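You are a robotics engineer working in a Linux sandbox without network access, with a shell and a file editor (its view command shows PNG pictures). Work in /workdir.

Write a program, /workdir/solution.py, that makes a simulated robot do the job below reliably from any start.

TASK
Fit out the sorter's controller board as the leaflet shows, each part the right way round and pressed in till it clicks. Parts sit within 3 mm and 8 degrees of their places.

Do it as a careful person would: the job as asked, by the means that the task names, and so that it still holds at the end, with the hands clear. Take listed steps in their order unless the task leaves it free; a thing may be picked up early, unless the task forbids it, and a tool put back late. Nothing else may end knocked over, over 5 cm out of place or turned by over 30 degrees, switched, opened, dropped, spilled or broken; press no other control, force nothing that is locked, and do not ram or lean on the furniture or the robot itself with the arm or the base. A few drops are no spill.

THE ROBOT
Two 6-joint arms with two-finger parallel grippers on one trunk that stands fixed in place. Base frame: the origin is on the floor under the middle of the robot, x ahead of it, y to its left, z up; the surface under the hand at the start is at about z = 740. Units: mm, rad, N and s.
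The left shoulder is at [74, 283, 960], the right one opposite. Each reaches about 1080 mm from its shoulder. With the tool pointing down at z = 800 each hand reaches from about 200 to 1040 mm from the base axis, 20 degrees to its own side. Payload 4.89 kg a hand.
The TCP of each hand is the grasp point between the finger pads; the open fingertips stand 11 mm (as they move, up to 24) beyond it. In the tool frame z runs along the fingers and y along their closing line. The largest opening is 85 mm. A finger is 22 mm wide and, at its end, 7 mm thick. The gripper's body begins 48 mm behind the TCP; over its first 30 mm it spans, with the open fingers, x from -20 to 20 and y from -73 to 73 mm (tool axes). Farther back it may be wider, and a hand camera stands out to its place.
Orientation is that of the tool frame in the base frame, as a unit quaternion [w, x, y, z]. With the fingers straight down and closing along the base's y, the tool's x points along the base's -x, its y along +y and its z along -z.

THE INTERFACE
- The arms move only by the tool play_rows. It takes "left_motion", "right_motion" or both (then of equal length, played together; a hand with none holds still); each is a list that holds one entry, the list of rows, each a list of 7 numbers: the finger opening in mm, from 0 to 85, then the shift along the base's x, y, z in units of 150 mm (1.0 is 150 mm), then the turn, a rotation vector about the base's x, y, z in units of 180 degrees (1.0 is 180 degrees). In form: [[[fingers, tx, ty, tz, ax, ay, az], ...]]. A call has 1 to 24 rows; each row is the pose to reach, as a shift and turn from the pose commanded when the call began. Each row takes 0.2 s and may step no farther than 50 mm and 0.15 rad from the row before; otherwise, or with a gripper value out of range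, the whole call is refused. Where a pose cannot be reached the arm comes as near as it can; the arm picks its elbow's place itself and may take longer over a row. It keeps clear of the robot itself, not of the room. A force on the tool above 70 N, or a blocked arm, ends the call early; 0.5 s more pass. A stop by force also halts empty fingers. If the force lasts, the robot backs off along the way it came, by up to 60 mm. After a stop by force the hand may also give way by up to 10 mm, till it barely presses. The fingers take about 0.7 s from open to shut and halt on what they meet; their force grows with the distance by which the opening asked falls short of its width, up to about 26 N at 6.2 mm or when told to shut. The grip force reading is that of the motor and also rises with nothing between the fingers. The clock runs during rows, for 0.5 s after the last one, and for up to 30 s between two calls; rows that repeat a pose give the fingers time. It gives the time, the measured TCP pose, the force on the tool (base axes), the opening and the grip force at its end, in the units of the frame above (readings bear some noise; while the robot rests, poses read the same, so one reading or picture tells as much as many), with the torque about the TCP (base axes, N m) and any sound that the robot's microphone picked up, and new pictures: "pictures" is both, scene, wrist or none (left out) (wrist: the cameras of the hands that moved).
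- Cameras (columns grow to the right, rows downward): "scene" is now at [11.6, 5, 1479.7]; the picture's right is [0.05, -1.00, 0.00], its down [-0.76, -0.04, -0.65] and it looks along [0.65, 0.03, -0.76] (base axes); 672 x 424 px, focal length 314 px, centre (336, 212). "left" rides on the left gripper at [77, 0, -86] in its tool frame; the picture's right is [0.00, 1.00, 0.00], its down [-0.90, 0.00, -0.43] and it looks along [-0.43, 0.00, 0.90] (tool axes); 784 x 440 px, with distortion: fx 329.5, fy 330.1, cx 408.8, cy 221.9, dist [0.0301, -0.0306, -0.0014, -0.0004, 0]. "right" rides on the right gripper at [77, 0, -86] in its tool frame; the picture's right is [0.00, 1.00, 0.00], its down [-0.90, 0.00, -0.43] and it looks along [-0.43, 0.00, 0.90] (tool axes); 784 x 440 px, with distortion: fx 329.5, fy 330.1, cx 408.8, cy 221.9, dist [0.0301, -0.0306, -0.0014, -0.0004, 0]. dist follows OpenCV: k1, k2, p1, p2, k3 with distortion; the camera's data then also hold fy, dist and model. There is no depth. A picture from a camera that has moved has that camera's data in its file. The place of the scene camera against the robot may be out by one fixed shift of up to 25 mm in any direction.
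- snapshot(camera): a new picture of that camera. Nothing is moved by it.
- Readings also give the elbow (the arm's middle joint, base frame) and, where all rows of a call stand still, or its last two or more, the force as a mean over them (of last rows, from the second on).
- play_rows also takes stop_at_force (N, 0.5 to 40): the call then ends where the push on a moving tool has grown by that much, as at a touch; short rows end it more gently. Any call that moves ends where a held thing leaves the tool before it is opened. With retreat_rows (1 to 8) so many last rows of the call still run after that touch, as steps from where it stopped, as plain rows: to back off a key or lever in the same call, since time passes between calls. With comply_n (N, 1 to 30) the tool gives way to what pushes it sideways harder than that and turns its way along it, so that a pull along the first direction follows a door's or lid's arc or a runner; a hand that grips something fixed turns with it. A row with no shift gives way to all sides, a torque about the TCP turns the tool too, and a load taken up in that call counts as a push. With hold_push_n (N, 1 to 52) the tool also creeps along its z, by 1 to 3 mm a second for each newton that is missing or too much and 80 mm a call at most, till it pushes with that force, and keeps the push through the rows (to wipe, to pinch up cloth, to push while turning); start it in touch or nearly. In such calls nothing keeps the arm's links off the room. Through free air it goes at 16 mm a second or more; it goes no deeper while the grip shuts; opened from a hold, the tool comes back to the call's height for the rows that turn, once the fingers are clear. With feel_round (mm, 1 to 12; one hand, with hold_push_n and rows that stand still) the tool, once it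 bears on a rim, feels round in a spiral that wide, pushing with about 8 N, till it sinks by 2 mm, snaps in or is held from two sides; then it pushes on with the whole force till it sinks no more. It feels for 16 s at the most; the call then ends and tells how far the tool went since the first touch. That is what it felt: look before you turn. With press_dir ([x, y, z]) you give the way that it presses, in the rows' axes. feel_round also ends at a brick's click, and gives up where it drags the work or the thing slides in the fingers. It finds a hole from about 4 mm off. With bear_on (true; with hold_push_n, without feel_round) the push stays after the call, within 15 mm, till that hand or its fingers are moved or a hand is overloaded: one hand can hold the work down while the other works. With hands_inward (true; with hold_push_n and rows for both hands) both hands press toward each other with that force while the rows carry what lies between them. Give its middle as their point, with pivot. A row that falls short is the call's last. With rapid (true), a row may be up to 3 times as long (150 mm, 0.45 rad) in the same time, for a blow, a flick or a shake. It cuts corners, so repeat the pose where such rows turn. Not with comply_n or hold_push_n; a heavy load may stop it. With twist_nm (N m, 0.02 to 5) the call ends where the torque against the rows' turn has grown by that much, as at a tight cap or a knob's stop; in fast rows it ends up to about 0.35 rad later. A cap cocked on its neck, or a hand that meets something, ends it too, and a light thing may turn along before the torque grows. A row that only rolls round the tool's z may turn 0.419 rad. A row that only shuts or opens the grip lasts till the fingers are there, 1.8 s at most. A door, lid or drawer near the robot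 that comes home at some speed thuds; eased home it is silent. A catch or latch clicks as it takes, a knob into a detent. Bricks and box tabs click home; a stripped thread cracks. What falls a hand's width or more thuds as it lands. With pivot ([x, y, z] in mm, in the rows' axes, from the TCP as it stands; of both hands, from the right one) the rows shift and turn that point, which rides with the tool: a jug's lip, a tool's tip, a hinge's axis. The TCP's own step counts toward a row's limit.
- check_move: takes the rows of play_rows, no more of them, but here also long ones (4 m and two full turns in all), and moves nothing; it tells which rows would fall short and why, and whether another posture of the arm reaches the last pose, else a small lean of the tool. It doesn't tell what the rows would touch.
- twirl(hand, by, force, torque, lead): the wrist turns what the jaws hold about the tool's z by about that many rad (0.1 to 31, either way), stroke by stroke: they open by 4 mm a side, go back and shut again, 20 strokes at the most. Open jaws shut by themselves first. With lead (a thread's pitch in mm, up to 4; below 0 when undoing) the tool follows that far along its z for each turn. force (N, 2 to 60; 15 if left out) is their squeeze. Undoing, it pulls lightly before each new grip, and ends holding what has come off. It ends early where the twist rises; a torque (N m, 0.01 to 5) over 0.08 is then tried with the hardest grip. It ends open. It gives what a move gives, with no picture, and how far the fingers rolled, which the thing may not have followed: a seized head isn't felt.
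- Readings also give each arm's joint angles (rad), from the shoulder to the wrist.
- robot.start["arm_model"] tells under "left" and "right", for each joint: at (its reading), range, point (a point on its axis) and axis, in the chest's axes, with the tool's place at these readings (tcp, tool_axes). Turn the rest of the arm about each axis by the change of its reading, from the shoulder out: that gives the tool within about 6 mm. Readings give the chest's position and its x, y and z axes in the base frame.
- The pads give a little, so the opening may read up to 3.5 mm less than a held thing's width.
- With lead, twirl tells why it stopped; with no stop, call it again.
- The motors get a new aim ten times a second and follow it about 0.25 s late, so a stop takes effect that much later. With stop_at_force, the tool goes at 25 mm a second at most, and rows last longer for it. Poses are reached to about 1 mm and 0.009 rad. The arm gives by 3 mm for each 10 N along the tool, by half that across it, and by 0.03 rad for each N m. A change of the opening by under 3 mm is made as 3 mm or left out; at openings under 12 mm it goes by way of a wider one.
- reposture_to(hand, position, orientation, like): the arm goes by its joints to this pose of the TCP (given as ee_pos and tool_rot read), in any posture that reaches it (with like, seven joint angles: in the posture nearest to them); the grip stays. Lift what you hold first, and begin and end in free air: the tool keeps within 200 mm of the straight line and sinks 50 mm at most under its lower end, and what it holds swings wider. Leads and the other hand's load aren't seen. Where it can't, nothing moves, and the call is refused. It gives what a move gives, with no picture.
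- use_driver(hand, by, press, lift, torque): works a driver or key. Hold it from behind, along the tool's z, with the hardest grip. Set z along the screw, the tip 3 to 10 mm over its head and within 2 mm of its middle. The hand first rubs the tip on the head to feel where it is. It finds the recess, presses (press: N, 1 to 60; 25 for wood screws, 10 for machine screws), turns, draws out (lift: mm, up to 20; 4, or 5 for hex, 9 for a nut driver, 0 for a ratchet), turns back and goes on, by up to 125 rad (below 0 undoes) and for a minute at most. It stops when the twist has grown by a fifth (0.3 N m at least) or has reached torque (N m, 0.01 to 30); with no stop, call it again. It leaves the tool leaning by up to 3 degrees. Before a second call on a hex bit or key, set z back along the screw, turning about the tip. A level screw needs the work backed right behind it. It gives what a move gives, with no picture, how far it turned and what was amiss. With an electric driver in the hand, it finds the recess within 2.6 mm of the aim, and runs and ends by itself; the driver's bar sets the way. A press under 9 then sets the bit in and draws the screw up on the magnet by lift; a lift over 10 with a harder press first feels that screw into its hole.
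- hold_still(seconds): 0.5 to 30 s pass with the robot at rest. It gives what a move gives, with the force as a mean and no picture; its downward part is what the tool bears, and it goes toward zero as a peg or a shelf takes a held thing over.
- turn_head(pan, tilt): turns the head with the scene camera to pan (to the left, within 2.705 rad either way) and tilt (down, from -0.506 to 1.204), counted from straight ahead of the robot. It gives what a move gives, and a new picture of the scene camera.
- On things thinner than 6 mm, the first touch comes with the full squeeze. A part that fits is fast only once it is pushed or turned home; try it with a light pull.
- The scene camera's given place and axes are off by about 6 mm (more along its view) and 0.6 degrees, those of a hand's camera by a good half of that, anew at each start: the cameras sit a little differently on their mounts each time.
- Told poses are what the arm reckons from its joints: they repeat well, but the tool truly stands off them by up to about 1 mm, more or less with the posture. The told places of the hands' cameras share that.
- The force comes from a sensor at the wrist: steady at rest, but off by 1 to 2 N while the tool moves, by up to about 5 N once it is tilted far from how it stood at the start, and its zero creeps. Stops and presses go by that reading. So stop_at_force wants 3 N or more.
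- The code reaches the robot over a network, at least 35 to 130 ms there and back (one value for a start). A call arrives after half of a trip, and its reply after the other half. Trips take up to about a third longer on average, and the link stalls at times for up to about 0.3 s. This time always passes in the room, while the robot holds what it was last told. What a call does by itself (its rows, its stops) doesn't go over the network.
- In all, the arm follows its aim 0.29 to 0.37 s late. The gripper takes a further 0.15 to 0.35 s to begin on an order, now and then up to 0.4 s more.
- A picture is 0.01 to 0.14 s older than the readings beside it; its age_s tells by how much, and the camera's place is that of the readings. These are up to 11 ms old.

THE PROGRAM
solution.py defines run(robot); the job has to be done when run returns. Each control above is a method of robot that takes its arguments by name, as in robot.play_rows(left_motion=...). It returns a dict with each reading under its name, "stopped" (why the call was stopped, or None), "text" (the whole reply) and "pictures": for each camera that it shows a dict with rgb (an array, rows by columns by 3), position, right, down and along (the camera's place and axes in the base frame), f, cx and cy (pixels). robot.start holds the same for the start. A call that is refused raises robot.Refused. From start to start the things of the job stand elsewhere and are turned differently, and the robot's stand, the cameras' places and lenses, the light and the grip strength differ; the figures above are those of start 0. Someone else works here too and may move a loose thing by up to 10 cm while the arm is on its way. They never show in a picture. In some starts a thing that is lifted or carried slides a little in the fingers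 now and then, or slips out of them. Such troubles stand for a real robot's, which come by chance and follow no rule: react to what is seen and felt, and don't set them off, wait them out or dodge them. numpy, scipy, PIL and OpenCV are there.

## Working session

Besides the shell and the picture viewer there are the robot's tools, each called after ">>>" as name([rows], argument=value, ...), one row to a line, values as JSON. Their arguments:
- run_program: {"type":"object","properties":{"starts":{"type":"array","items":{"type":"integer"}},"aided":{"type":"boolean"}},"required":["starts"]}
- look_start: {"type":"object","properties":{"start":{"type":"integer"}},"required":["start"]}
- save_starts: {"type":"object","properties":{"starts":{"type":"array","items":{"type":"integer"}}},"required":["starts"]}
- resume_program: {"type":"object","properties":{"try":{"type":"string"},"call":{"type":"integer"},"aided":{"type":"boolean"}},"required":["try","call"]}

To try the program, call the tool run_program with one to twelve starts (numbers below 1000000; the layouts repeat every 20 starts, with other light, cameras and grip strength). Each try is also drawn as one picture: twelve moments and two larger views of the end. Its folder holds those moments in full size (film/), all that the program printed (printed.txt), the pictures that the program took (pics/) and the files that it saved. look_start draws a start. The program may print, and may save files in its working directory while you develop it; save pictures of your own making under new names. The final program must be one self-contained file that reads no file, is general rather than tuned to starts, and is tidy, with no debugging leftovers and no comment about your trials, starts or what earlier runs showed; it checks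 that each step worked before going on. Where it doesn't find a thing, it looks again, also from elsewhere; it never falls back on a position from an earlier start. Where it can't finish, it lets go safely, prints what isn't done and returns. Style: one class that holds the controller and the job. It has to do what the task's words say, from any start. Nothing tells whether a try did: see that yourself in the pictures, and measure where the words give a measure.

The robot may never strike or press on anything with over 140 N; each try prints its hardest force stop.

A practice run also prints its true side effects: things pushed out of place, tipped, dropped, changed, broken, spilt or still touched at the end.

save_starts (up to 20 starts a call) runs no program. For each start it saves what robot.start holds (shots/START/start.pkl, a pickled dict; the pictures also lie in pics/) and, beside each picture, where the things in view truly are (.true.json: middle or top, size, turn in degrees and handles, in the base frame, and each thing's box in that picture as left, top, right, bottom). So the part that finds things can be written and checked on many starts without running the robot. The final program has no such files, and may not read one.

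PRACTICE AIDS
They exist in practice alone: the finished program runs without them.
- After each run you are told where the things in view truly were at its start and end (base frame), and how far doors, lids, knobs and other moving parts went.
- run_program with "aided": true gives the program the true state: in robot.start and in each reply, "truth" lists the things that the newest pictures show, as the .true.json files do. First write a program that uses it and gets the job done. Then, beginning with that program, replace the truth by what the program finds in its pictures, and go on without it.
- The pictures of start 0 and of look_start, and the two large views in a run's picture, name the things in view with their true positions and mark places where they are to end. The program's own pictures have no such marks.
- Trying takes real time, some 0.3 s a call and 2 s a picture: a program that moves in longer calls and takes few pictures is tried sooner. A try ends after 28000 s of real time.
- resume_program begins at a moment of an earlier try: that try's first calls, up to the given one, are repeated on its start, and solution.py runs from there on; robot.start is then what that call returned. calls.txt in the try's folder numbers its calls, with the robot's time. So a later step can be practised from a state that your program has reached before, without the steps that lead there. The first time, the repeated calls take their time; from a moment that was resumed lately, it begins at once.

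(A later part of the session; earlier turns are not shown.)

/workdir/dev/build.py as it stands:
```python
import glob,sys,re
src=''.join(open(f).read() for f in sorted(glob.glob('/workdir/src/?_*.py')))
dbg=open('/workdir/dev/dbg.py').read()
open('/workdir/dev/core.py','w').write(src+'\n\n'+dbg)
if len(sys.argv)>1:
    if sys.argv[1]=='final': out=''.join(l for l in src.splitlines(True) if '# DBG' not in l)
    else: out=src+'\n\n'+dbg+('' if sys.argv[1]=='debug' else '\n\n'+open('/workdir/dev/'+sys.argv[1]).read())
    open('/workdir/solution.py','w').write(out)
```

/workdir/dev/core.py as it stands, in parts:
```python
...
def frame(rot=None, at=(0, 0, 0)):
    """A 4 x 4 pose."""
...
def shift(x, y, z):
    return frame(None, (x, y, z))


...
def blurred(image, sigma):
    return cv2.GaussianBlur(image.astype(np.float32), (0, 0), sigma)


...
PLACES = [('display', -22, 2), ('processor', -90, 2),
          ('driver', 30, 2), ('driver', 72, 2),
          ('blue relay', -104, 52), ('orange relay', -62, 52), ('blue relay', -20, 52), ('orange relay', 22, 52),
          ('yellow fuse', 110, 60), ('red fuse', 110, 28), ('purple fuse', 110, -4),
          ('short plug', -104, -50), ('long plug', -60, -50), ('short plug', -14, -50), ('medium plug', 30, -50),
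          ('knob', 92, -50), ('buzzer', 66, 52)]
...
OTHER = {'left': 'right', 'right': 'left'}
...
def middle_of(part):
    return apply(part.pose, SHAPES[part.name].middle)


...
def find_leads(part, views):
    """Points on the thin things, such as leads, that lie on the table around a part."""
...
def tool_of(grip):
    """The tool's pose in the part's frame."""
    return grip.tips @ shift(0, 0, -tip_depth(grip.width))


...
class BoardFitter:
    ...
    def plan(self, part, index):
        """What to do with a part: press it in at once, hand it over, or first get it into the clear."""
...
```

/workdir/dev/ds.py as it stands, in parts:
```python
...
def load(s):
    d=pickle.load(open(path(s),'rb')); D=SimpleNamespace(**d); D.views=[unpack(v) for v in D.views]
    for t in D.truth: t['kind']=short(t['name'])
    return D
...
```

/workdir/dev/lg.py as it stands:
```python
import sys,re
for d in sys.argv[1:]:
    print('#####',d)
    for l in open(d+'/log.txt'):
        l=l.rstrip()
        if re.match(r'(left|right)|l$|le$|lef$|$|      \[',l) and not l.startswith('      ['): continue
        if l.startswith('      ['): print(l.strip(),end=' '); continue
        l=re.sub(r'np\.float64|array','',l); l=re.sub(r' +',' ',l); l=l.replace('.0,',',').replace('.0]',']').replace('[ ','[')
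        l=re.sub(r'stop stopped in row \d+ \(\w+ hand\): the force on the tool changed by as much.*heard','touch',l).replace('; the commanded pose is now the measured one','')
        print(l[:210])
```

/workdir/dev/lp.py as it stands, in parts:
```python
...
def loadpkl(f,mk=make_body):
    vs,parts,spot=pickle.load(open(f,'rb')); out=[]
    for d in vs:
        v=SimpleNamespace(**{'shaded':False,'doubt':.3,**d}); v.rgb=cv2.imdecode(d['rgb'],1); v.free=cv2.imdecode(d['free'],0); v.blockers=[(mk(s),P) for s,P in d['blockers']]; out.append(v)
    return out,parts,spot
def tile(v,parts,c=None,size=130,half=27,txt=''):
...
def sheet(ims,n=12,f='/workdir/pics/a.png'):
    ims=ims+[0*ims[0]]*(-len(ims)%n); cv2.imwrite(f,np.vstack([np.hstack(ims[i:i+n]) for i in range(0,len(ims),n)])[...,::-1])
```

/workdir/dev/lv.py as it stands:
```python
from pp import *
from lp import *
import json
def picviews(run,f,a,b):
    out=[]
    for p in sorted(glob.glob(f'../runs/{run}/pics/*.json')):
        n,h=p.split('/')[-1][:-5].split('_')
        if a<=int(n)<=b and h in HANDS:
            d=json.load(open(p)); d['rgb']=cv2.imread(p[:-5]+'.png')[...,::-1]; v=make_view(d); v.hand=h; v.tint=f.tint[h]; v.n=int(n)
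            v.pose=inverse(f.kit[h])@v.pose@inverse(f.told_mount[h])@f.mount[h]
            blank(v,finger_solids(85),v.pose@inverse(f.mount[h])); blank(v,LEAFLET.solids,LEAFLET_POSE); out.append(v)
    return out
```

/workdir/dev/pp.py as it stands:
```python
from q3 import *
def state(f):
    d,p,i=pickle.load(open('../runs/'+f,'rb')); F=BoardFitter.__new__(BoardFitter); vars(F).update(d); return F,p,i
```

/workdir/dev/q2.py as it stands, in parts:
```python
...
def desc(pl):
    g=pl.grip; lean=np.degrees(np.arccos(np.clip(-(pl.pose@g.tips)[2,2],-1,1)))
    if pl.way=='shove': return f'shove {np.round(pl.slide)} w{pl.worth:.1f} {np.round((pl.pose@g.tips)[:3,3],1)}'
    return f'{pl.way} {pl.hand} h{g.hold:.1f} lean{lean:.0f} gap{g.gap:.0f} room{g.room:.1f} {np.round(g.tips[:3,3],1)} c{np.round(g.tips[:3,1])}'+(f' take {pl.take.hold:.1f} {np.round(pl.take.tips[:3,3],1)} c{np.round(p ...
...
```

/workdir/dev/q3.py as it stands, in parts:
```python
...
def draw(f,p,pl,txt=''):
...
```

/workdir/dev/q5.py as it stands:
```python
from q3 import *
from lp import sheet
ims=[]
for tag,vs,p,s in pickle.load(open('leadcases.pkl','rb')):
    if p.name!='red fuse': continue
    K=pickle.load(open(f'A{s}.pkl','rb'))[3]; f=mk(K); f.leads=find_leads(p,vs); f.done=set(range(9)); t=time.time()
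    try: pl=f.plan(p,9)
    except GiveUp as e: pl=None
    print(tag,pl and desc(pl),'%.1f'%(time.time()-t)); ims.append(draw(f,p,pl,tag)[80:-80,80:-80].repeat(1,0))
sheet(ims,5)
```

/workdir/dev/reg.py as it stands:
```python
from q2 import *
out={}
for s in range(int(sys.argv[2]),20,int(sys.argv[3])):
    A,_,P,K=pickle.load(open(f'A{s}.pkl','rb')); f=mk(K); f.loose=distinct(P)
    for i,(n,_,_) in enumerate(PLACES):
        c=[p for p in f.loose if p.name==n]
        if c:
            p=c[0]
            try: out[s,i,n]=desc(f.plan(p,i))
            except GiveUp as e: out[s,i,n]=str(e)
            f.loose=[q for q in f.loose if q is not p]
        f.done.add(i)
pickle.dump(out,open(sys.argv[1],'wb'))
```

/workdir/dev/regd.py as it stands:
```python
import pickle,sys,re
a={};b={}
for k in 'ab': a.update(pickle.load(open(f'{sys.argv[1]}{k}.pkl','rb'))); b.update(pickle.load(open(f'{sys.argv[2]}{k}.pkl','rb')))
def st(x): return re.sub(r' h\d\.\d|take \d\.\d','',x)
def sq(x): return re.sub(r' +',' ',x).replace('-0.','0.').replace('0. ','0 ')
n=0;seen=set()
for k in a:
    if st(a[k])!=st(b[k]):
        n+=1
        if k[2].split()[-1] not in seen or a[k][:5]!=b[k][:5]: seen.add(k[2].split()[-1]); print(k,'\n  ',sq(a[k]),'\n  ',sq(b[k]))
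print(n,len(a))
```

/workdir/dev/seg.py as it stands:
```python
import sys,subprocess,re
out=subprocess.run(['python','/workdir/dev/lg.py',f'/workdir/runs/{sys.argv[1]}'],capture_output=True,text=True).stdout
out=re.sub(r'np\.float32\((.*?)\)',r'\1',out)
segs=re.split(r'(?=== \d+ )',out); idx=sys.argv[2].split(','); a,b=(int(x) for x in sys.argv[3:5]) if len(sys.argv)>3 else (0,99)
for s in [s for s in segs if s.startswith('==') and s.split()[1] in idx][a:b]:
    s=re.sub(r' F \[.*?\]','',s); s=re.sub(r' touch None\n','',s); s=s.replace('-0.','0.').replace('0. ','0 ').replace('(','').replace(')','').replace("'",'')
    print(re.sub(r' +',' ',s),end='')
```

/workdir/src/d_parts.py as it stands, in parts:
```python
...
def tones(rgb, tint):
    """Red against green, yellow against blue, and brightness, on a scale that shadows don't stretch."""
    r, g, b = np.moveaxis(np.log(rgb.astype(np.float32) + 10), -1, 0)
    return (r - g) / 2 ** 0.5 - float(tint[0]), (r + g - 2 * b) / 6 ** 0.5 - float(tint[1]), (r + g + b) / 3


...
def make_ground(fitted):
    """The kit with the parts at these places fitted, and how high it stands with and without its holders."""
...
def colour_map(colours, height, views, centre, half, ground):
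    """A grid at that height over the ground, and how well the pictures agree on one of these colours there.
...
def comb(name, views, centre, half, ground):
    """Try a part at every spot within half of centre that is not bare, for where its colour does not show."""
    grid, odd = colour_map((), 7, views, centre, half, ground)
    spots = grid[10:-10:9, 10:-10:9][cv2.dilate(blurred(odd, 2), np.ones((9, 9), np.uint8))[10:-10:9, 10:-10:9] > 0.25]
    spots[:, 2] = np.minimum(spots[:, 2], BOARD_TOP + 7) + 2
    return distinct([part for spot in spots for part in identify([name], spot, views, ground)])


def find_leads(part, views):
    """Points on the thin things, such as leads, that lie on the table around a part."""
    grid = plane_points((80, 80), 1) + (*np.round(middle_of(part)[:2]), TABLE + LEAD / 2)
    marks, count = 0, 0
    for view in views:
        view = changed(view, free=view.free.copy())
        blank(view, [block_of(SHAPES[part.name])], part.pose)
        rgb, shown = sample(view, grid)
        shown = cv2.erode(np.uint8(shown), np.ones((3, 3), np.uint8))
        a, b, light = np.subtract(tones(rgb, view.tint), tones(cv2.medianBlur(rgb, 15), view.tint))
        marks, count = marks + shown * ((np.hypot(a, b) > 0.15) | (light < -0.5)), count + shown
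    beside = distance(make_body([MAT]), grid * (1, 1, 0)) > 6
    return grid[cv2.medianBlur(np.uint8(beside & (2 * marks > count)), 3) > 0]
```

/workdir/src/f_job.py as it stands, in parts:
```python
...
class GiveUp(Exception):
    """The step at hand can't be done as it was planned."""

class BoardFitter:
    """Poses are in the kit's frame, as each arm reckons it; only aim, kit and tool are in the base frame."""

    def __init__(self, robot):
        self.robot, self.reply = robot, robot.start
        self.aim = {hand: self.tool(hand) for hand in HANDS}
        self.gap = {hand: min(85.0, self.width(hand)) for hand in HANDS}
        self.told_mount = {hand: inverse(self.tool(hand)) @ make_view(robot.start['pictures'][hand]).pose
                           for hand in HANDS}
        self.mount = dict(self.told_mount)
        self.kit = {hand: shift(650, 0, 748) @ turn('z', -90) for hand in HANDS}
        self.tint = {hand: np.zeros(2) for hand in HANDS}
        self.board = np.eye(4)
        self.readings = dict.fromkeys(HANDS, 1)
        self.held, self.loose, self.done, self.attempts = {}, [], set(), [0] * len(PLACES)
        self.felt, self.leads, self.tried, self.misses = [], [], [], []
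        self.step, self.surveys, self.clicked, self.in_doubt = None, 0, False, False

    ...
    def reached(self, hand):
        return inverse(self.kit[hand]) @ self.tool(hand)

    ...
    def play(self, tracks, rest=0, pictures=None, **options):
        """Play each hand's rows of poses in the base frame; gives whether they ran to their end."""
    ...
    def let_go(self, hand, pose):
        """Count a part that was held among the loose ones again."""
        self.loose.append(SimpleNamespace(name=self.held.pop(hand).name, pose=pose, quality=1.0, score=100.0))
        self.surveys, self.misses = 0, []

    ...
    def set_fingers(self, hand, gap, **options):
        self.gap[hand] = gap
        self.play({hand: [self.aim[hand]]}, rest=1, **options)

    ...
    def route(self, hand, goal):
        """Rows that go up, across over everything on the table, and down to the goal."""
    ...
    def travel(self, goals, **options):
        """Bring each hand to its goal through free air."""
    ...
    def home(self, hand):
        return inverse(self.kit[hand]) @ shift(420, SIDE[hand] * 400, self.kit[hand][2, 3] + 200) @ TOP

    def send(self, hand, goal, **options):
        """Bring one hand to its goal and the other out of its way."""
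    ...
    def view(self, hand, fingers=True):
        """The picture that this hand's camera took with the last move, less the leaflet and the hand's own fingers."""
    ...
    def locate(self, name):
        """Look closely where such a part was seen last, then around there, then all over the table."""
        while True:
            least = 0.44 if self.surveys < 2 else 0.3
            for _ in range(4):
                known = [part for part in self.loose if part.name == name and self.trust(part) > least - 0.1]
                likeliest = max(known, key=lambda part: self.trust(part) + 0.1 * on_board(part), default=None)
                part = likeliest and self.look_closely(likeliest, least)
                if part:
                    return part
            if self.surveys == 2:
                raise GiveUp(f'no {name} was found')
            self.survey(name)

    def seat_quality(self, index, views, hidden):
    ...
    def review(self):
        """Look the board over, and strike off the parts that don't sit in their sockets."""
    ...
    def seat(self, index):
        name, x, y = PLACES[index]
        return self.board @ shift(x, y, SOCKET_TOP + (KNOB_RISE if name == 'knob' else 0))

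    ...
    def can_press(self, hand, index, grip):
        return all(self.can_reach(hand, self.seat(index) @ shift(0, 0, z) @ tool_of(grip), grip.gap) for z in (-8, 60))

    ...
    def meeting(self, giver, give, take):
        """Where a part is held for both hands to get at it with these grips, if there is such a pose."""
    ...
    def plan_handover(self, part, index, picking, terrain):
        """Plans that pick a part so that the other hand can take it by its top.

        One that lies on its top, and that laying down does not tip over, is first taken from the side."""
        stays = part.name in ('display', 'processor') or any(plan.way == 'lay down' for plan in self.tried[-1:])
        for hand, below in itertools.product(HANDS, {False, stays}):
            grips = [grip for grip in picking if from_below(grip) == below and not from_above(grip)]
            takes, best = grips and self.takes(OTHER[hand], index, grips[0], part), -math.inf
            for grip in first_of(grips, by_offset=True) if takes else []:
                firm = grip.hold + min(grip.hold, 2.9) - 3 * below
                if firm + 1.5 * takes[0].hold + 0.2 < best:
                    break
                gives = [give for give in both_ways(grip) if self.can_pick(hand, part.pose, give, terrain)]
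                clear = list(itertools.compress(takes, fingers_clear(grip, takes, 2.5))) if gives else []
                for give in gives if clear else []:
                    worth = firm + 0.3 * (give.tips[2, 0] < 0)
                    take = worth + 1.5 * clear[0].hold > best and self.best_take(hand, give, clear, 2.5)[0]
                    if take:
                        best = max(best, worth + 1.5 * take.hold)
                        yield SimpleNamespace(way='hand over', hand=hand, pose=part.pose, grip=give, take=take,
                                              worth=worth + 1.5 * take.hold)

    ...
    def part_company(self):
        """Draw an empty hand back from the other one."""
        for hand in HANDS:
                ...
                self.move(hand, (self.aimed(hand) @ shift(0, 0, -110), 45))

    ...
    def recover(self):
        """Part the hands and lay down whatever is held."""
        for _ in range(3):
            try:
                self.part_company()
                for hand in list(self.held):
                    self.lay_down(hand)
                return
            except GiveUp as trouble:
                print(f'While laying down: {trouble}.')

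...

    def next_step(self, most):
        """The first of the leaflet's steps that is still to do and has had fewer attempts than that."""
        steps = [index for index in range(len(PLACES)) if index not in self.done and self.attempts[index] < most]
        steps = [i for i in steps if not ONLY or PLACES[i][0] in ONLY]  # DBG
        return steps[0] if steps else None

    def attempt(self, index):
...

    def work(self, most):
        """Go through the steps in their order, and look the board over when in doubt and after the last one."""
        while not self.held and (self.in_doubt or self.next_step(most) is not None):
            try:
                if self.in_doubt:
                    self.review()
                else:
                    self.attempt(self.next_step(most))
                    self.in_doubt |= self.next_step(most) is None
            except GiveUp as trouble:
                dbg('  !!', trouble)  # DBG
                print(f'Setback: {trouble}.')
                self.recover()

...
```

```bash
cd /workdir && python - <<'E'
def sub(f,a,b):
    s=open(f).read(); assert s.count(a)==1,(f,a,s.count(a)); open(f,'w').write(s.replace(a,b))
D='src/d_parts.py'; P='src/e_plan.py'; J='src/f_job.py'
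sub(J,'''firm = grip.hold + min(grip.hold, 2.9) - 3 * below''','''firm = grip.hold + 2 * min(grip.hold, 2.7) - 3 * below''')
E
export OMP_NUM_THREADS=1; python dev/build.py && cd dev && time (python reg.py r1a.pkl 0 4 & python reg.py r1b.pkl 1 4; wait); python regd.py r0 r1; python - <<'E'
import pickle,re
b={}
for k in 'ab': b.update(pickle.load(open(f'r1{k}.pkl','rb')))
for k,v in b.items():
    m=re.search(r' h(\d\.\d)',v); t=re.search(r'take (\d\.\d)',v)
    if not v.startswith(('press','hand')) or float(m[1])<2.4 or t and float(t[1])<3.6: print(k,re.sub(' +',' ',v))
E
```

```text
(0, 0, 'display') 
   press left h3.6 lean1 gap39 room2.5 [0 0 4.5] c[0 1. 0.] 
   press left h3.5 lean1 gap39 room1.5 [0 0 3.5] c[0 1. 0.]
(0, 4, 'blue relay') 
   hand over right h5.0 lean1 gap34 room2.5 [ 0 -7.1 -1. ] c[1. 0 0.] take 5.2 [0 0 12.9] c[0 1. 0.] lean0 
   hand over right h5.2 lean1 gap34 room2.5 [ 0 -7.1 0.5] c[1. 0 0.] take 5.2 [0 0 13.9] c[0 1. 0.] lean0
(0, 9, 'red fuse') 
   hand over right h2.2 lean1 gap29 room0.5 [ 0 -1. -5.1] c[1. 0 0.] take 4.3 [0 0 10.] c[0 1. 0.] lean0 
   hand over right h2.5 lean1 gap29 room0.5 [ 0 -1.1 -3.6] c[1. 0 0.] take 3.8 [0 0 12.] c[0 1. 0.] lean0
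(0, 14, 'medium plug') 
   hand over left h4.7 lean0 gap30 room2.1 [ 0 -4.5 -1.3] c[1. 0 0.] take 4.1 [0 0 12.3] c[0 1. 0.] lean0 
   hand over left h4.1 lean15 gap30 room0.6 [ 0 -1.8 0.5] c[1. 0 0.] take 4.1 [0 0 12.3] c[0 1. 0.] lean0
(0, 15, 'knob') 
   press right h3.7 lean0 gap30 room9.4 [0 0 10.3] c[ 0 -1. 0.] 
   press right h4.6 lean0 gap30 room2.4 [0 0 3.3] c[ 0 -1. 0.]
(4, 2, 'driver') 
   hand over right h2.9 lean1 gap29 room5.3 [ 0 1.6 -5. ] c[-1. 0 0.] take 4.2 [0 0 11.] c[0 1. 0.] lean0 
   hand over right h3.0 lean1 gap31 room4.3 [ 0 0.7 -4.6] c[-1. 0 0.] take 4.2 [0 0 11.] c[0 1. 0.] lean0
(8, 1, 'processor') 
   press right h3.9 lean1 gap36 room2.4 [0 0 3.8] c[0 1. 0.] 
   press right h3.9 lean1 gap36 room1.4 [0 0 2.8] c[0 1. 0.]
(5, 16, 'buzzer') 
   hand over right h1.9 lean15 gap27 room1.1 [-1.2 0 -7.5] c[0 1. 0.] take 3.1 [0 0 9.] c[0 1. 0.] lean0 
   hand over right h1.9 lean15 gap27 room1.4 [-1.2 0 -7.5] c[0 1. 0.] take 3.1 [0 0 9.] c[0 1. 0.] lean0
56 166
(0, 10, 'purple fuse') shove [64. 1. 0.] w2.7 [168.5 41. 1.2]
(4, 9, 'red fuse') hand over right h2.3 lean1 gap29 room0.9 [ 0. -0.1 -3.5] c[1. 0. 0.] take 4.1 [-0. 0. 11.] c[0. 1. 0.] lean0
(4, 10, 'purple fuse') hand over right h2.3 lean1 gap29 room0.8 [ 0. -0.1 -3.5] c[1. 0. 0.] take 4.1 [-0. 0. 11.] c[0. 1. 0.] lean0
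(4, 13, 'short plug') lay down left h5.2 lean1 gap25 room1.9 [ 0. -5.1 7.4] c[1. 0. 0.]
(8, 4, 'blue relay') lay down left h4.6 lean14 gap33 room11.2 [ 0.7 -3.7 11.4] c[ 0. 0. -1.]
(8, 10, 'purple fuse') lay down right h2.9 lean0 gap30 room1.6 [0. 0.1 4. ] c[1. 0. 0.]
(12, 8, 'yellow fuse') shove [-2. -9. 0.] w1.3 [-362.9 56.8 -6.8]
(12, 14, 'medium plug') hand over left h2.2 lean1 gap30 room1.0 [ 0. 4.6 -2.6] c[-1. -0. 0.] take 4.1 [-0. -0. 12.3] c[0. 1. 0.] lean0
(16, 8, 'yellow fuse') shove [-28. 6. 0.] w3.3 [-166.9 -104.9 1.2]
(16, 9, 'red fuse') lay down right h2.7 lean0 gap30 room0.9 [ 0. -0.7 5.5] c[-1. -0. 0.]
(16, 13, 'short plug') hand over right h2.1 lean0 gap25 room1.0 [ 0. 4.3 -4.2] c[1. 0. 0.] take 4.4 [-0. -0. 10.3] c[0. 1. 0.] lean0
(1, 8, 'yellow fuse') lay down left h3.1 lean0 gap30 room0.8 [0. 2.1 8.4] c[1. 0. 0.]
(1, 10, 'purple fuse') lay down right h3.2 lean0 gap30 room0.9 [0. 0.8 5.5] c[1. 0. 0.]
(5, 8, 'yellow fuse') shove [-14. -31. 0.] w3.2 [-233. 35.2 1.2]
(5, 16, 'buzzer') hand over right h1.9 lean15 gap27 room1.4 [-1.2 0. -7.5] c[0. 1. 0.] take 3.1 [-0. 0. 9.] c[0. 1. 0.] lean0
(9, 8, 'yellow fuse') lay down left h3.1 lean0 gap30 room0.9 [0. 0.7 5.5] c[1. 0. 0.]
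(9, 10, 'purple fuse') lay down right h3.6 lean0 gap30 room0.9 [ 0. -1.9 5.4] c[-1. -0. 0.]
(9, 14, 'medium plug') hand over left h2.3 lean15 gap30 room1.7 [ 0. 5.1 -6.3] c[1. 0. 0.] take 4.1 [-0. -0. 12.3] c[0. 1. 0.] lean0
(17, 8, 'yellow fuse') lay down left h2.3 lean4 gap30 room0.7 [ 0. -0.7 17.5] c[1. 0. 0.]
(17, 10, 'purple fuse') lay down right h2.8 lean0 gap30 room1.4 [ 0. 1.9 17.4] c[-1. -0. -0.]
real	1m3.043s
user	1m55.408s
sys	0m6.374s
```

```bash
cd /workdir/dev && export OMP_NUM_THREADS=1 && python seg.py 014_start113 9 0 7 | grep -v "^ near" | cut -c1-170; cat > t4.py <<'E'
from lv import *
ims=[]
for a in sys.argv[1:]:
    r,n=a.split(':'); f,p,i=state(f'{r}/p{int(n):03d}.pkl'); vs,_,_=loadpkl(f'../runs/{r}/d{int(n):03d}_loc.pkl')
    f.tried=[]; f.leads=find_leads(p,vs)
    try: pl=f.plan(p,i)
    except GiveUp as e: pl=None
    print(a,np.round(middle_of(p)),pl and desc(pl))
    ims+=[draw(f,p,pl,a[-7:])[70:-70,70:-70],tile(vs[1],[],middle_of(p),300,75)[::-1,::-1].copy()]
sheet(ims,4)
E
ls ../runs/014_start113/p*.pkl ../runs/014_start105/p*.pkl | sed 's/.*start//' | tr '\n' ' '
```

```text
== 9 red fuse t=473
[26] up [0.01 1. 0.05]
 plan lay down right hold 2.9 gap 30 tips [0 -2.3 14.6] [0 -1. 0.05] False
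 pre 0.81 [0.1 0 0 ]
[27] down arrived False short -1.0 room 0.5
 grasp right width 20.0 / 20.0
== 9 red fuse t=507
[28] up [0.01 1. 0.02]
 plan lay down right hold 3.4 gap 30 tips [0 -2.3 11.4] [0 -1. 0.02] False
 pre 0.86 [0.1 0.4 0.2]
[29] down arrived False short -1.1 room 0.6
 grasp right width 20.0 / 20.0
== 9 red fuse t=531
[30] up [0.01 1. 0.03]
 plan lay down right hold 3.1 gap 30 tips [0 -2.4 15.9] [0 -1. 0.03] False
 pre 0.70 [0 0.1 0.1]
[31] down arrived False short 0.9 room 0.6
 grasp right width 20.0 / 20.0
== 9 red fuse t=554
[32] up [0 1. 0.02]
 plan lay down right hold 3.1 gap 30 tips [0 -2.3 11.4] [0 -1. 0.02] False
 pre 0.83 [0.1 0.2 0.2]
[33] down arrived False short -1.1 room 0.6
 grasp right width 20.0 / 20.0
== 9 red fuse t=577
[34] up [0.01 1. 0.03]
 plan lay down right hold 2.7 gap 30 tips [0 -2.4 15.9] [0 -1. 0.03] False
 pre 0.69 [0 0.4 0.2]
[35] down arrived False short -1.0 room 0.6
 grasp right width 20.0 / 20.0
== 9 red fuse t=600
[36] up [0.01 1. 0.03]
 plan lay down right hold 2.6 gap 30 tips [0 -2.3 11.4] [0 -1. 0.03] False
 pre 0.81 [0 0.3 0.1]
[37] down arrived False short -1.0 room 0.5
 grasp right width 20.0 / 20.0
== 9 red fuse t=624
[38] up [0.01 1. 0.03]
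 plan lay down right hold 2.5 gap 30 tips [0 -2.6 20.4] [0 -1. 0.03] False
 pre 0.67 [0 0.5 0.2]
[39] down arrived False short 0.8 room 0.5
 grasp right width 20.0 / 20.0
105/p001.pkl 105/p003.pkl 105/p007.pkl 105/p011.pkl 105/p016.pkl 105/p018.pkl 105/p022.pkl 105/p024.pkl 105/p026.pkl 105/p028.pkl 105/p030.pkl 105/p032.pkl 105/p034.pkl 105/p036.pkl 105/p038.pkl 105/p040.pkl 105/p042.pkl 105/p044.pkl 105/p046.pkl 105/p048.pkl 105/p050.pkl 105/p052.pkl 105/p054.pkl 105/p056.pkl 105/p058.pkl 105/p063.pkl 105/p069.pkl 105/p072.pkl 105/p078.pkl 105/p080.pkl 105/p082.pkl 105/p084.pkl 105/p086.pkl 105/p088.pkl 105/p090.pkl 105/p092.pkl 113/p001.pkl 113/p018.pkl 113/p021.pkl 113/p026.pkl 113/p028.pkl 113/p030.pkl 113/p032.pkl 113/p034.pkl 113/p036.pkl 113/p038.pkl 113/p040.pkl 113/p042.pkl 113/p044.pkl 113/p046.pkl 113/p048.pkl 113/p050.pkl 113/p052.pkl 113/p054.pkl 113/p056.pkl 113/p058.pkl 113/p060.pkl 113/p062.pkl 113/p064.pkl 113/p066.pkl 113/p068.pkl 113/p070.pkl 113/p075.pkl 113/p077.pkl 113/p083.pkl 113/p086.pkl 113/p108.pkl 113/p120.pkl 113/p122.pkl 113/p124.pkl 113/p126.pkl 113/p128.pkl 113/p130.pkl 113/p132.pkl 113/p134.pkl 
```

```bash
cd /workdir/dev && export OMP_NUM_THREADS=1 && python t4.py 014_start113:26 014_start113:28 014_start105:24 014_start119:14 014_start119:22 014_start119:26
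```

```text
014_start113:26 [381. -95.  -4.] shove [-15. -62.   0.] w2.8 [380.2 -69.3  -6.8]
014_start113:28 [  70. -224.   -5.] hand over right h2.8 lean0 gap29 room0.6 [ 0.  -1.9 -5.1] c[1. 0. 0.] take 4.5 [-0.  0.  9.] c[0. 1. 0.] lean0
014_start105:24 [  70. -214.   -5.] hand over right h2.8 lean0 gap29 room0.6 [ 0. -2. -5.] c[1. 0. 0.] take 4.5 [-0.  0.  9.] c[ 0. -1.  0.] lean0
014_start119:14 [407.  -5.  -5.] shove [-34.   1.   0.] w2.9 [437.2  -7.4  -6.8]
014_start119:22 [412.  -3.  -5.] shove [-39.   2.   0.] w3.1 [437.3  -2.3  -6.8]
014_start119:26 [417.  -4.  -6.] shove [-49.  -6.   0.] w2.7 [442.5   0.8  -6.8]
```

View /workdir/pics/a.png

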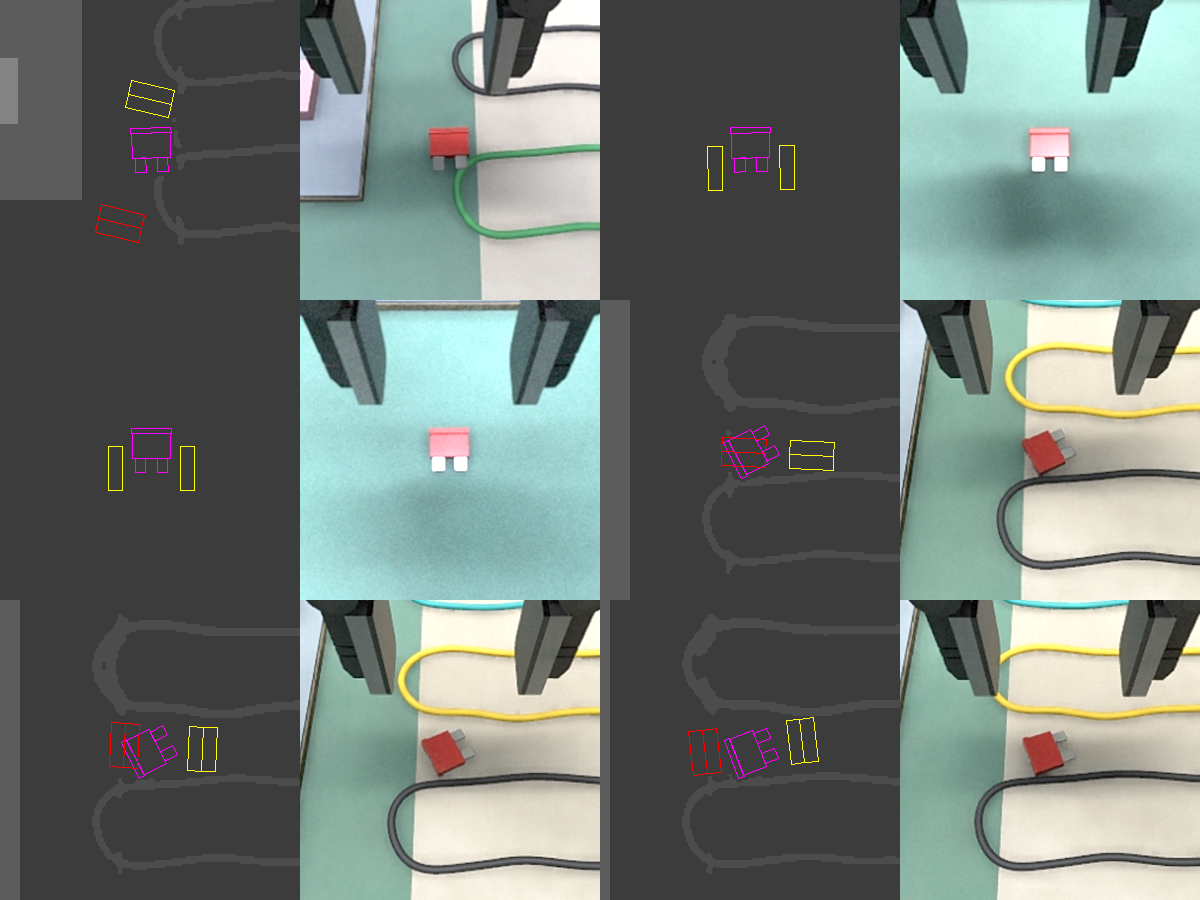

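```bash
cd /workdir && python - <<'E'
def sub(f,a,b):
    s=open(f).read(); assert s.count(a)==1,(f,a,s.count(a)); open(f,'w').write(s.replace(a,b))
D='src/d_parts.py'; P='src/e_plan.py'; J='src/f_job.py'
sub(D,'''        a, b, light = np.subtract(tones(rgb, view.tint), tones(cv2.medianBlur(rgb, 15), view.tint))
        marks, count = marks + shown * ((np.hypot(a, b) > 0.15) | (light < -0.5)), count + shown
''','''        tone, under = (np.dstack([*tones(image, view.tint), shown]) for image in (rgb, cv2.medianBlur(rgb, 15)))
        around = np.array([np.roll(under, step, (0, 1)) for step in itertools.product((-14, 0, 14), repeat=2)])
        a, b, light, hidden = np.moveaxis(tone - around, -1, 0)
        marks = marks + shown * ((np.hypot(a, b) > 0.15) | (light < -0.5) | (hidden > 0)).all(0)
        count = count + shown
''')
sub(J,'''            if self.surveys == 2:
                raise GiveUp(f'no {name} was found')
''','''            if self.surveys == 2:
                self.attempts[self.step] = self.most
                raise GiveUp(f'no {name} was found')
''')
sub(J,'''    def next_step(self, most):
        """The first of the leaflet's steps that is still to do and has had fewer attempts than that."""
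        steps = [index for index in range(len(PLACES)) if index not in self.done and self.attempts[index] < most]
''','''    def next_step(self):
        """The first of the leaflet's steps that is still to do and has attempts left."""
        steps = [index for index in range(len(PLACES)) if index not in self.done and self.attempts[index] < self.most]
''')
sub(J,'''        while not self.held and (self.in_doubt or self.next_step(most) is not None):
            try:
                if self.in_doubt:
                    self.review()
                else:
                    self.attempt(self.next_step(most))
                    self.in_doubt |= self.next_step(most) is None
            except GiveUp as trouble:
                dbg('  !!', trouble)  # DBG
''','''        self.most, self.step = most, None
        while not self.held and (self.in_doubt or self.next_step() is not None):
            try:
                if self.in_doubt:
                    self.review()
                else:
                    self.attempt(self.next_step())
                    self.in_doubt |= self.next_step() is None
            except TROUBLES as trouble:
                dbg('  !!', trouble if isinstance(trouble, GiveUp) else 'BUG ' + __import__('traceback').format_exc())  # DBG
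''')
sub(J,'''            except GiveUp as trouble:
                print(f'While laying down''','''            except TROUBLES as trouble:
                print(f'While laying down''')
sub(J,'''        except GiveUp as trouble:
            print(f'Stopped''','''        except TROUBLES as trouble:
            print(f'Stopped''')
sub(J,'''

class BoardFitter:''','''

TROUBLES = (GiveUp, ArithmeticError, LookupError, ValueError, cv2.error)


class BoardFitter:''')
sub(J,'''        self.step, self.surveys, self.clicked, self.in_doubt = None, 0, False, False''','''        self.step, self.most, self.surveys, self.clicked, self.in_doubt = None, 0, 0, False, False''')
E
export OMP_NUM_THREADS=1; python dev/build.py; cd dev; python t4.py 014_start113:26 014_start119:14 ; python q5.py; cat > t2.py <<'E'
from lv import *
f,p,i=state('014_start107/p013.pkl')
vs=[v for v in picviews('014_start107',f,48,64) if not(v.n==57 and v.hand=='left')]
g=make_ground([]); t=time.time()
grid,odd=colour_map((),7,vs,(0,-40),(500,350),g); m=cv2.dilate(blurred(odd,2),np.ones((9,9),np.uint8))[10:-10:9,10:-10:9]>.25; print(m.sum())
cv2.imwrite('../pics/b.png',np.uint8(odd[::-1]*255))
for q in comb('display',vs,(0,-40),(500,350),g)[:5]: print(round(q.quality,2),np.round(middle_of(q)))
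print(time.time()-t)
E
python t2.py
```

```text
014_start113:26 [381. -95.  -4.] lay down right h2.9 lean1 gap30 room0.5 [ 0.  -2.3 14.6] c[1. 0. 0.]
014_start119:14 [407.  -5.  -5.] shove [-34.   1.   0.] w2.9 [437.2  -7.4  -6.8]
45/d052 shove [-32. -23.   0.] w3.3 [418.9 -36.6  -6.7] 1.1
45/d054 shove [-26. -13.   0.] w2.9 [416.1 -34.5  -6.8] 0.9
45/d070 shove [-9.  2.  0.] w0.5 [474.6   4.6  -6.8] 0.9
46/d063 hand over right h2.7 lean0 gap29 room0.9 [ 0.  -2.2 -3.2] c[1. 0. 0.] take 4.3 [-0.  0. 10.] c[0. 1. 0.] lean0 0.4
5 red fuse lay down right h2.0 lean5 gap32 room0.5 [ 0.2 -2.2  4. ] c[0. 0. 1.] 0.3
6 red fuse hand over right h2.6 lean3 gap29 room2.6 [ 0.  -3.1 -4.5] c[1. 0. 0.] take 4.6 [-0.  0.  8.] c[0. 1. 0.] lean0 0.3
13 red fuse lay down right h2.9 lean0 gap30 room0.7 [ 0.  -2.3 14.6] c[1. 0. 0.] 0.3
19 red fuse shove [-34.   1.   0.] w3.0 [433.3  -2.7  -6.5] 0.8
16 red fuse lay down right h3.2 lean1 gap30 room0.6 [ 0.  -2.   5.4] c[1. 0. 0.] 0.3
752
0.54 [  66. -153.    6.]
0.44 [-411.  119.   13.]
0.42 [-468.  205.    9.]
0.41 [-440.  177.   15.]
0.4 [-504.  116.    9.]
152.28633427619934
```

View /workdir/pics/a.png

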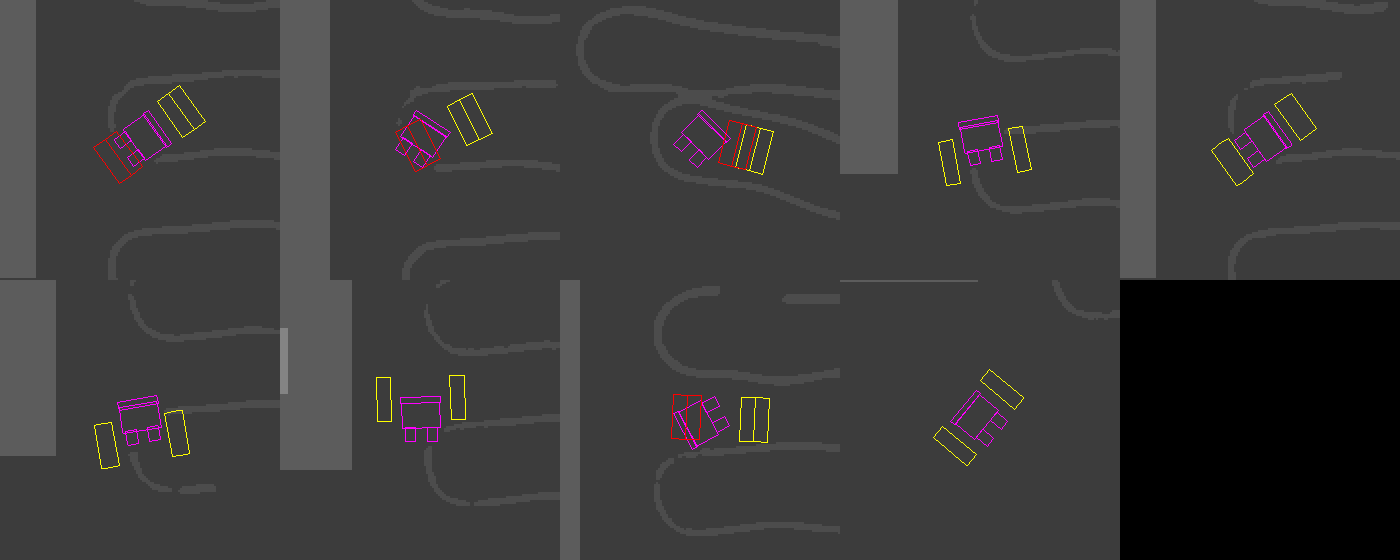

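View /workdir/pics/b.png

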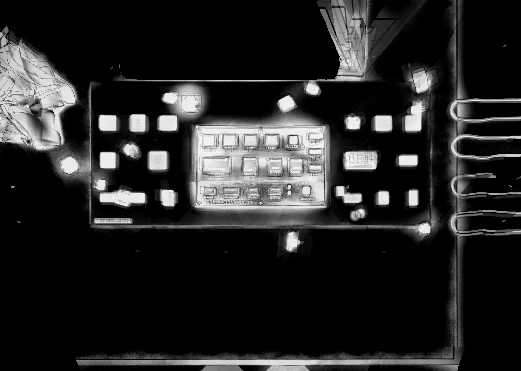

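```bash
cd /workdir && grep -h "SLIP" runs/013_*/log.txt runs/014_*/log.txt | sed 's/SLIP at//; s/ t .*//' | tr -s ' ' | tr '\n' ' '; echo; grep -c "" runs/013_*/calls.txt | tr '\n' ' '; for d in runs/013_*; do tail -1 $d/calls.txt; done | tr '\n' ' '; python dev/seg.py 014_start105 12,15 | cut -c1-150 | head -60
```

```text
 [ 43. -128. 121.]  [ 171. -139. 105.]  [ 86. 137. 64.]  [-60. -48. 100.]  [-123. -78. 105.]  [-151. -133. 105.]  [ 45. -130. 105.]  [ -25. -181. 100.]  [ 92. -49. 87.]  [ 70. -65. 57.]  [ 18. -190. 93.]  [100. -99. 105.]  [ 27. -191. 105.]  [ -96. -143. 105.]  [ -24. -165. 106.]  [ 14. -195. 105.]  [ 68. -40. 105.]  [248. -46. 104.]  [-22. 2. 81.]  [-90. 2. 81.]  [ 116. -188. 105.]  [ 22. -189. 105.]  [-20. -75. 105.]  [ 28. -5. 106.]  [109. -3. 89.]  [-21. -24. 105.]  [ -27. -115. 142.]  [ 30. -48. 112.]  [235. 69. 114.]  [ 55. -187. 141.]  [ 70. -216. 57.] 
runs/013_start40/calls.txt:397 runs/013_start41/calls.txt:495 runs/013_start42/calls.txt:492 runs/013_start43/calls.txt:572 runs/013_start44/calls.txt:571 runs/013_start45/calls.txt:550 runs/013_start46/calls.txt:470 runs/013_start47/calls.txt:656 runs/013_start52/calls.txt:389 runs/013_start55/calls.txt:478 runs/013_start56/calls.txt:679 runs/013_start57/calls.txt:466 397 1019.4 s play_rows 495 1321.6 s play_rows 492 1277.1 s play_rows 572 1539.7 s play_rows 571 1604.8 s play_rows 550 1499.2 s play_rows 470 1287.3 s play_rows 656 1784.0 s play_rows 389 970.6 s play_rows 478 1258.5 s play_rows 679 1795.5 s play_rows 466 1246.9 s play_rows == 12 long plug t=778
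 near [210 145. 7.] [buzzer, 0.67, [191, 114, 9], long plug, 0.66, [210, 146, 7]]
[58] up [0 1. 0.01]
 plan hand over right hold 2.2 gap 31 tips [0 -4.2 -11.9] [0 -1. 0.01] 5.3, [0 , 0 , 2.3]
 pre 0.81 [0 0 0.]
[59] down arrived True short 0.5 room 2.2
 grasp right width 23.0 / 24.0
 held right long plug q 0.47 moved [0 0.3 0.7 0.7 0 0 ]
[60] take [0 0 2.3] [0.9 0.4 0.2]
 grasp left width 13.3 / 13.1
 held left long plug q 0.53 moved [0 0 0 0 0.4 0 ]
[61] DROP at [-41. -115. 105.]
 !! dropped on purpose
== 12 long plug t=827
 near [-41. -115. 5.] [long plug, 0.86, [7, -125, 5]]
[62] wider [long plug, 0.86, [7, -125, 5]]
 near [7. -125. 5.] [long plug, 0.81, [8, -125, 4]]
[63] up [0.37 0.92 0.14]
 plan hand over right hold 3.6 gap 35 tips [0 3.3 -4. ] [0 0.99 0.15] 5.1, [0 , 0 , 8.3]
 pre 0.89 [0.3 0.2 0.1]
[64] down arrived True short 0.6 room 1.3
 grasp right width 25.6 / 25.4
 held right long plug q 0.58 moved [0 -1. 0.1 -3.2 0 0 ]
[65] take [0 0 8.3] [0.1 0 0.4]
 grasp left width 13.3 / 13.0
 held left long plug q 0.55 moved [0 0 0.4 0 -1.8 0 ]
[66] aim board 0.85 [0.05 0.02 0.04 0 ]
[67] first [0.3 0.2 3.7] False
 touch snap
 push [0.4 0.1 0.1] True
 seated 0.59
[68] == 15 knob t=895
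 near [64. 136. 9.] [knob, 0.65, [64, 136, 9]]
[69] up [0 0.01 1. ]
 plan press right hold 3.7 gap 30 tips [0 0 10.3] [0 0 -1.] False
 pre 0.70 [0 0.2 0 ]
[70] down arrived True short 0.6 room 10.3
 grasp right width 20.2 / 19.9
 held right knob q 0.68 moved [0.2 0 0.1 0 0 0 ]
[71] DROP at [92. -50 110.]
 !! dropped on purpose
== 15 knob t=938
 near [92. -50 9.] [knob, 0.83, [92, -50, 32]]
[72] TRUTH processor board d 90.6 tilt 0 mine 0
 up [0 0 1.]
 plan press right hold 3.3 gap 30 tips [0 0 10.3] [0 0 -1.] False
 pre 0.75 [0 0.1 0.1]
[73] down arrived True short 0.2 room 2.9
 grasp right width 19.4 / 19.9
 held right knob q 0.70 moved [0.2 0 0.4 0 0.2 0 ]
[74] aim board 0.81 [0.29 0.36 0.05 0.01]
[75] first [0.5 0 1.2] False
 touch snap
 push [0.4 0.1 0 ] True
 seated 0.67
[76] review [0, 0.87, 12, 0.49, 15, 0.82]
[77] 
```

```bash
cd /workdir && cat > dev/stress.py <<'E'
# practice harness: drops parts on purpose, logs the truth
DROPS={}
_rng=[None]
def _due(self,phase):
    if _rng[0] is None: _rng[0]=np.random.default_rng(int(abs(self.kit['left'][:3,3]).sum()*1000))
    if self.step not in DROPS: DROPS[self.step]=_rng[0].choice(['carry','aim','none'],p=[.2,.45,.35])
    if DROPS[self.step]==phase: DROPS[self.step]='none'; return True
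def _drop(self,hand,goal,still):
    held=self.held[hand]
    if still: self.send(hand,goal); self.set_fingers(hand,min(85,held.width+10))
    else:
        self.travel({OTHER[hand]:self.home(OTHER[hand])})
        rows=self.route(hand,goal); k=int(_rng[0].integers(1,max(2,len(rows)-3)))
        self.play({hand:rows[:k]}); self.gap[hand]=min(85,held.width+10); self.play({hand:rows[k:k+4] or rows[-1:]})
    self.let_go(hand,frame(None,self.reached(hand)[:3,3]*(1,1,0)))
    dbg('  DROP at',np.round(self.reached(hand)[:3,3]))
    raise GiveUp('dropped on purpose')
_aim=BoardFitter.take_aim
def _take_aim(self,hand,index):
    if self.can_press(hand,index,self.held[hand]) and _due(self,'aim'):
        self.part_company(); r=_rng[0]
        _drop(self,hand,self.seat(index)@shift(0,0,r.uniform(30,60))@tool_of(self.held[hand]),r.random()<.35)
    return _aim(self,hand,index)
BoardFitter.take_aim=_take_aim
_over=BoardFitter.hand_over
def _hand_over(self,giver,take,index):
    m=self.meeting(giver,self.held[giver],take)
    if m is not None and _due(self,'carry'): self.part_company(); _drop(self,giver,m@tool_of(self.held[giver]),False)
    return _over(self,giver,take,index)
BoardFitter.hand_over=_hand_over
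E
sed -i "s/^ONLY = .*/ONLY = []  # DBG/" src/f_job.py && python dev/build.py stress.py && python -c "import solution" && rm -rf src_015 && cp -r src src_015
```

```text
(no output)
```

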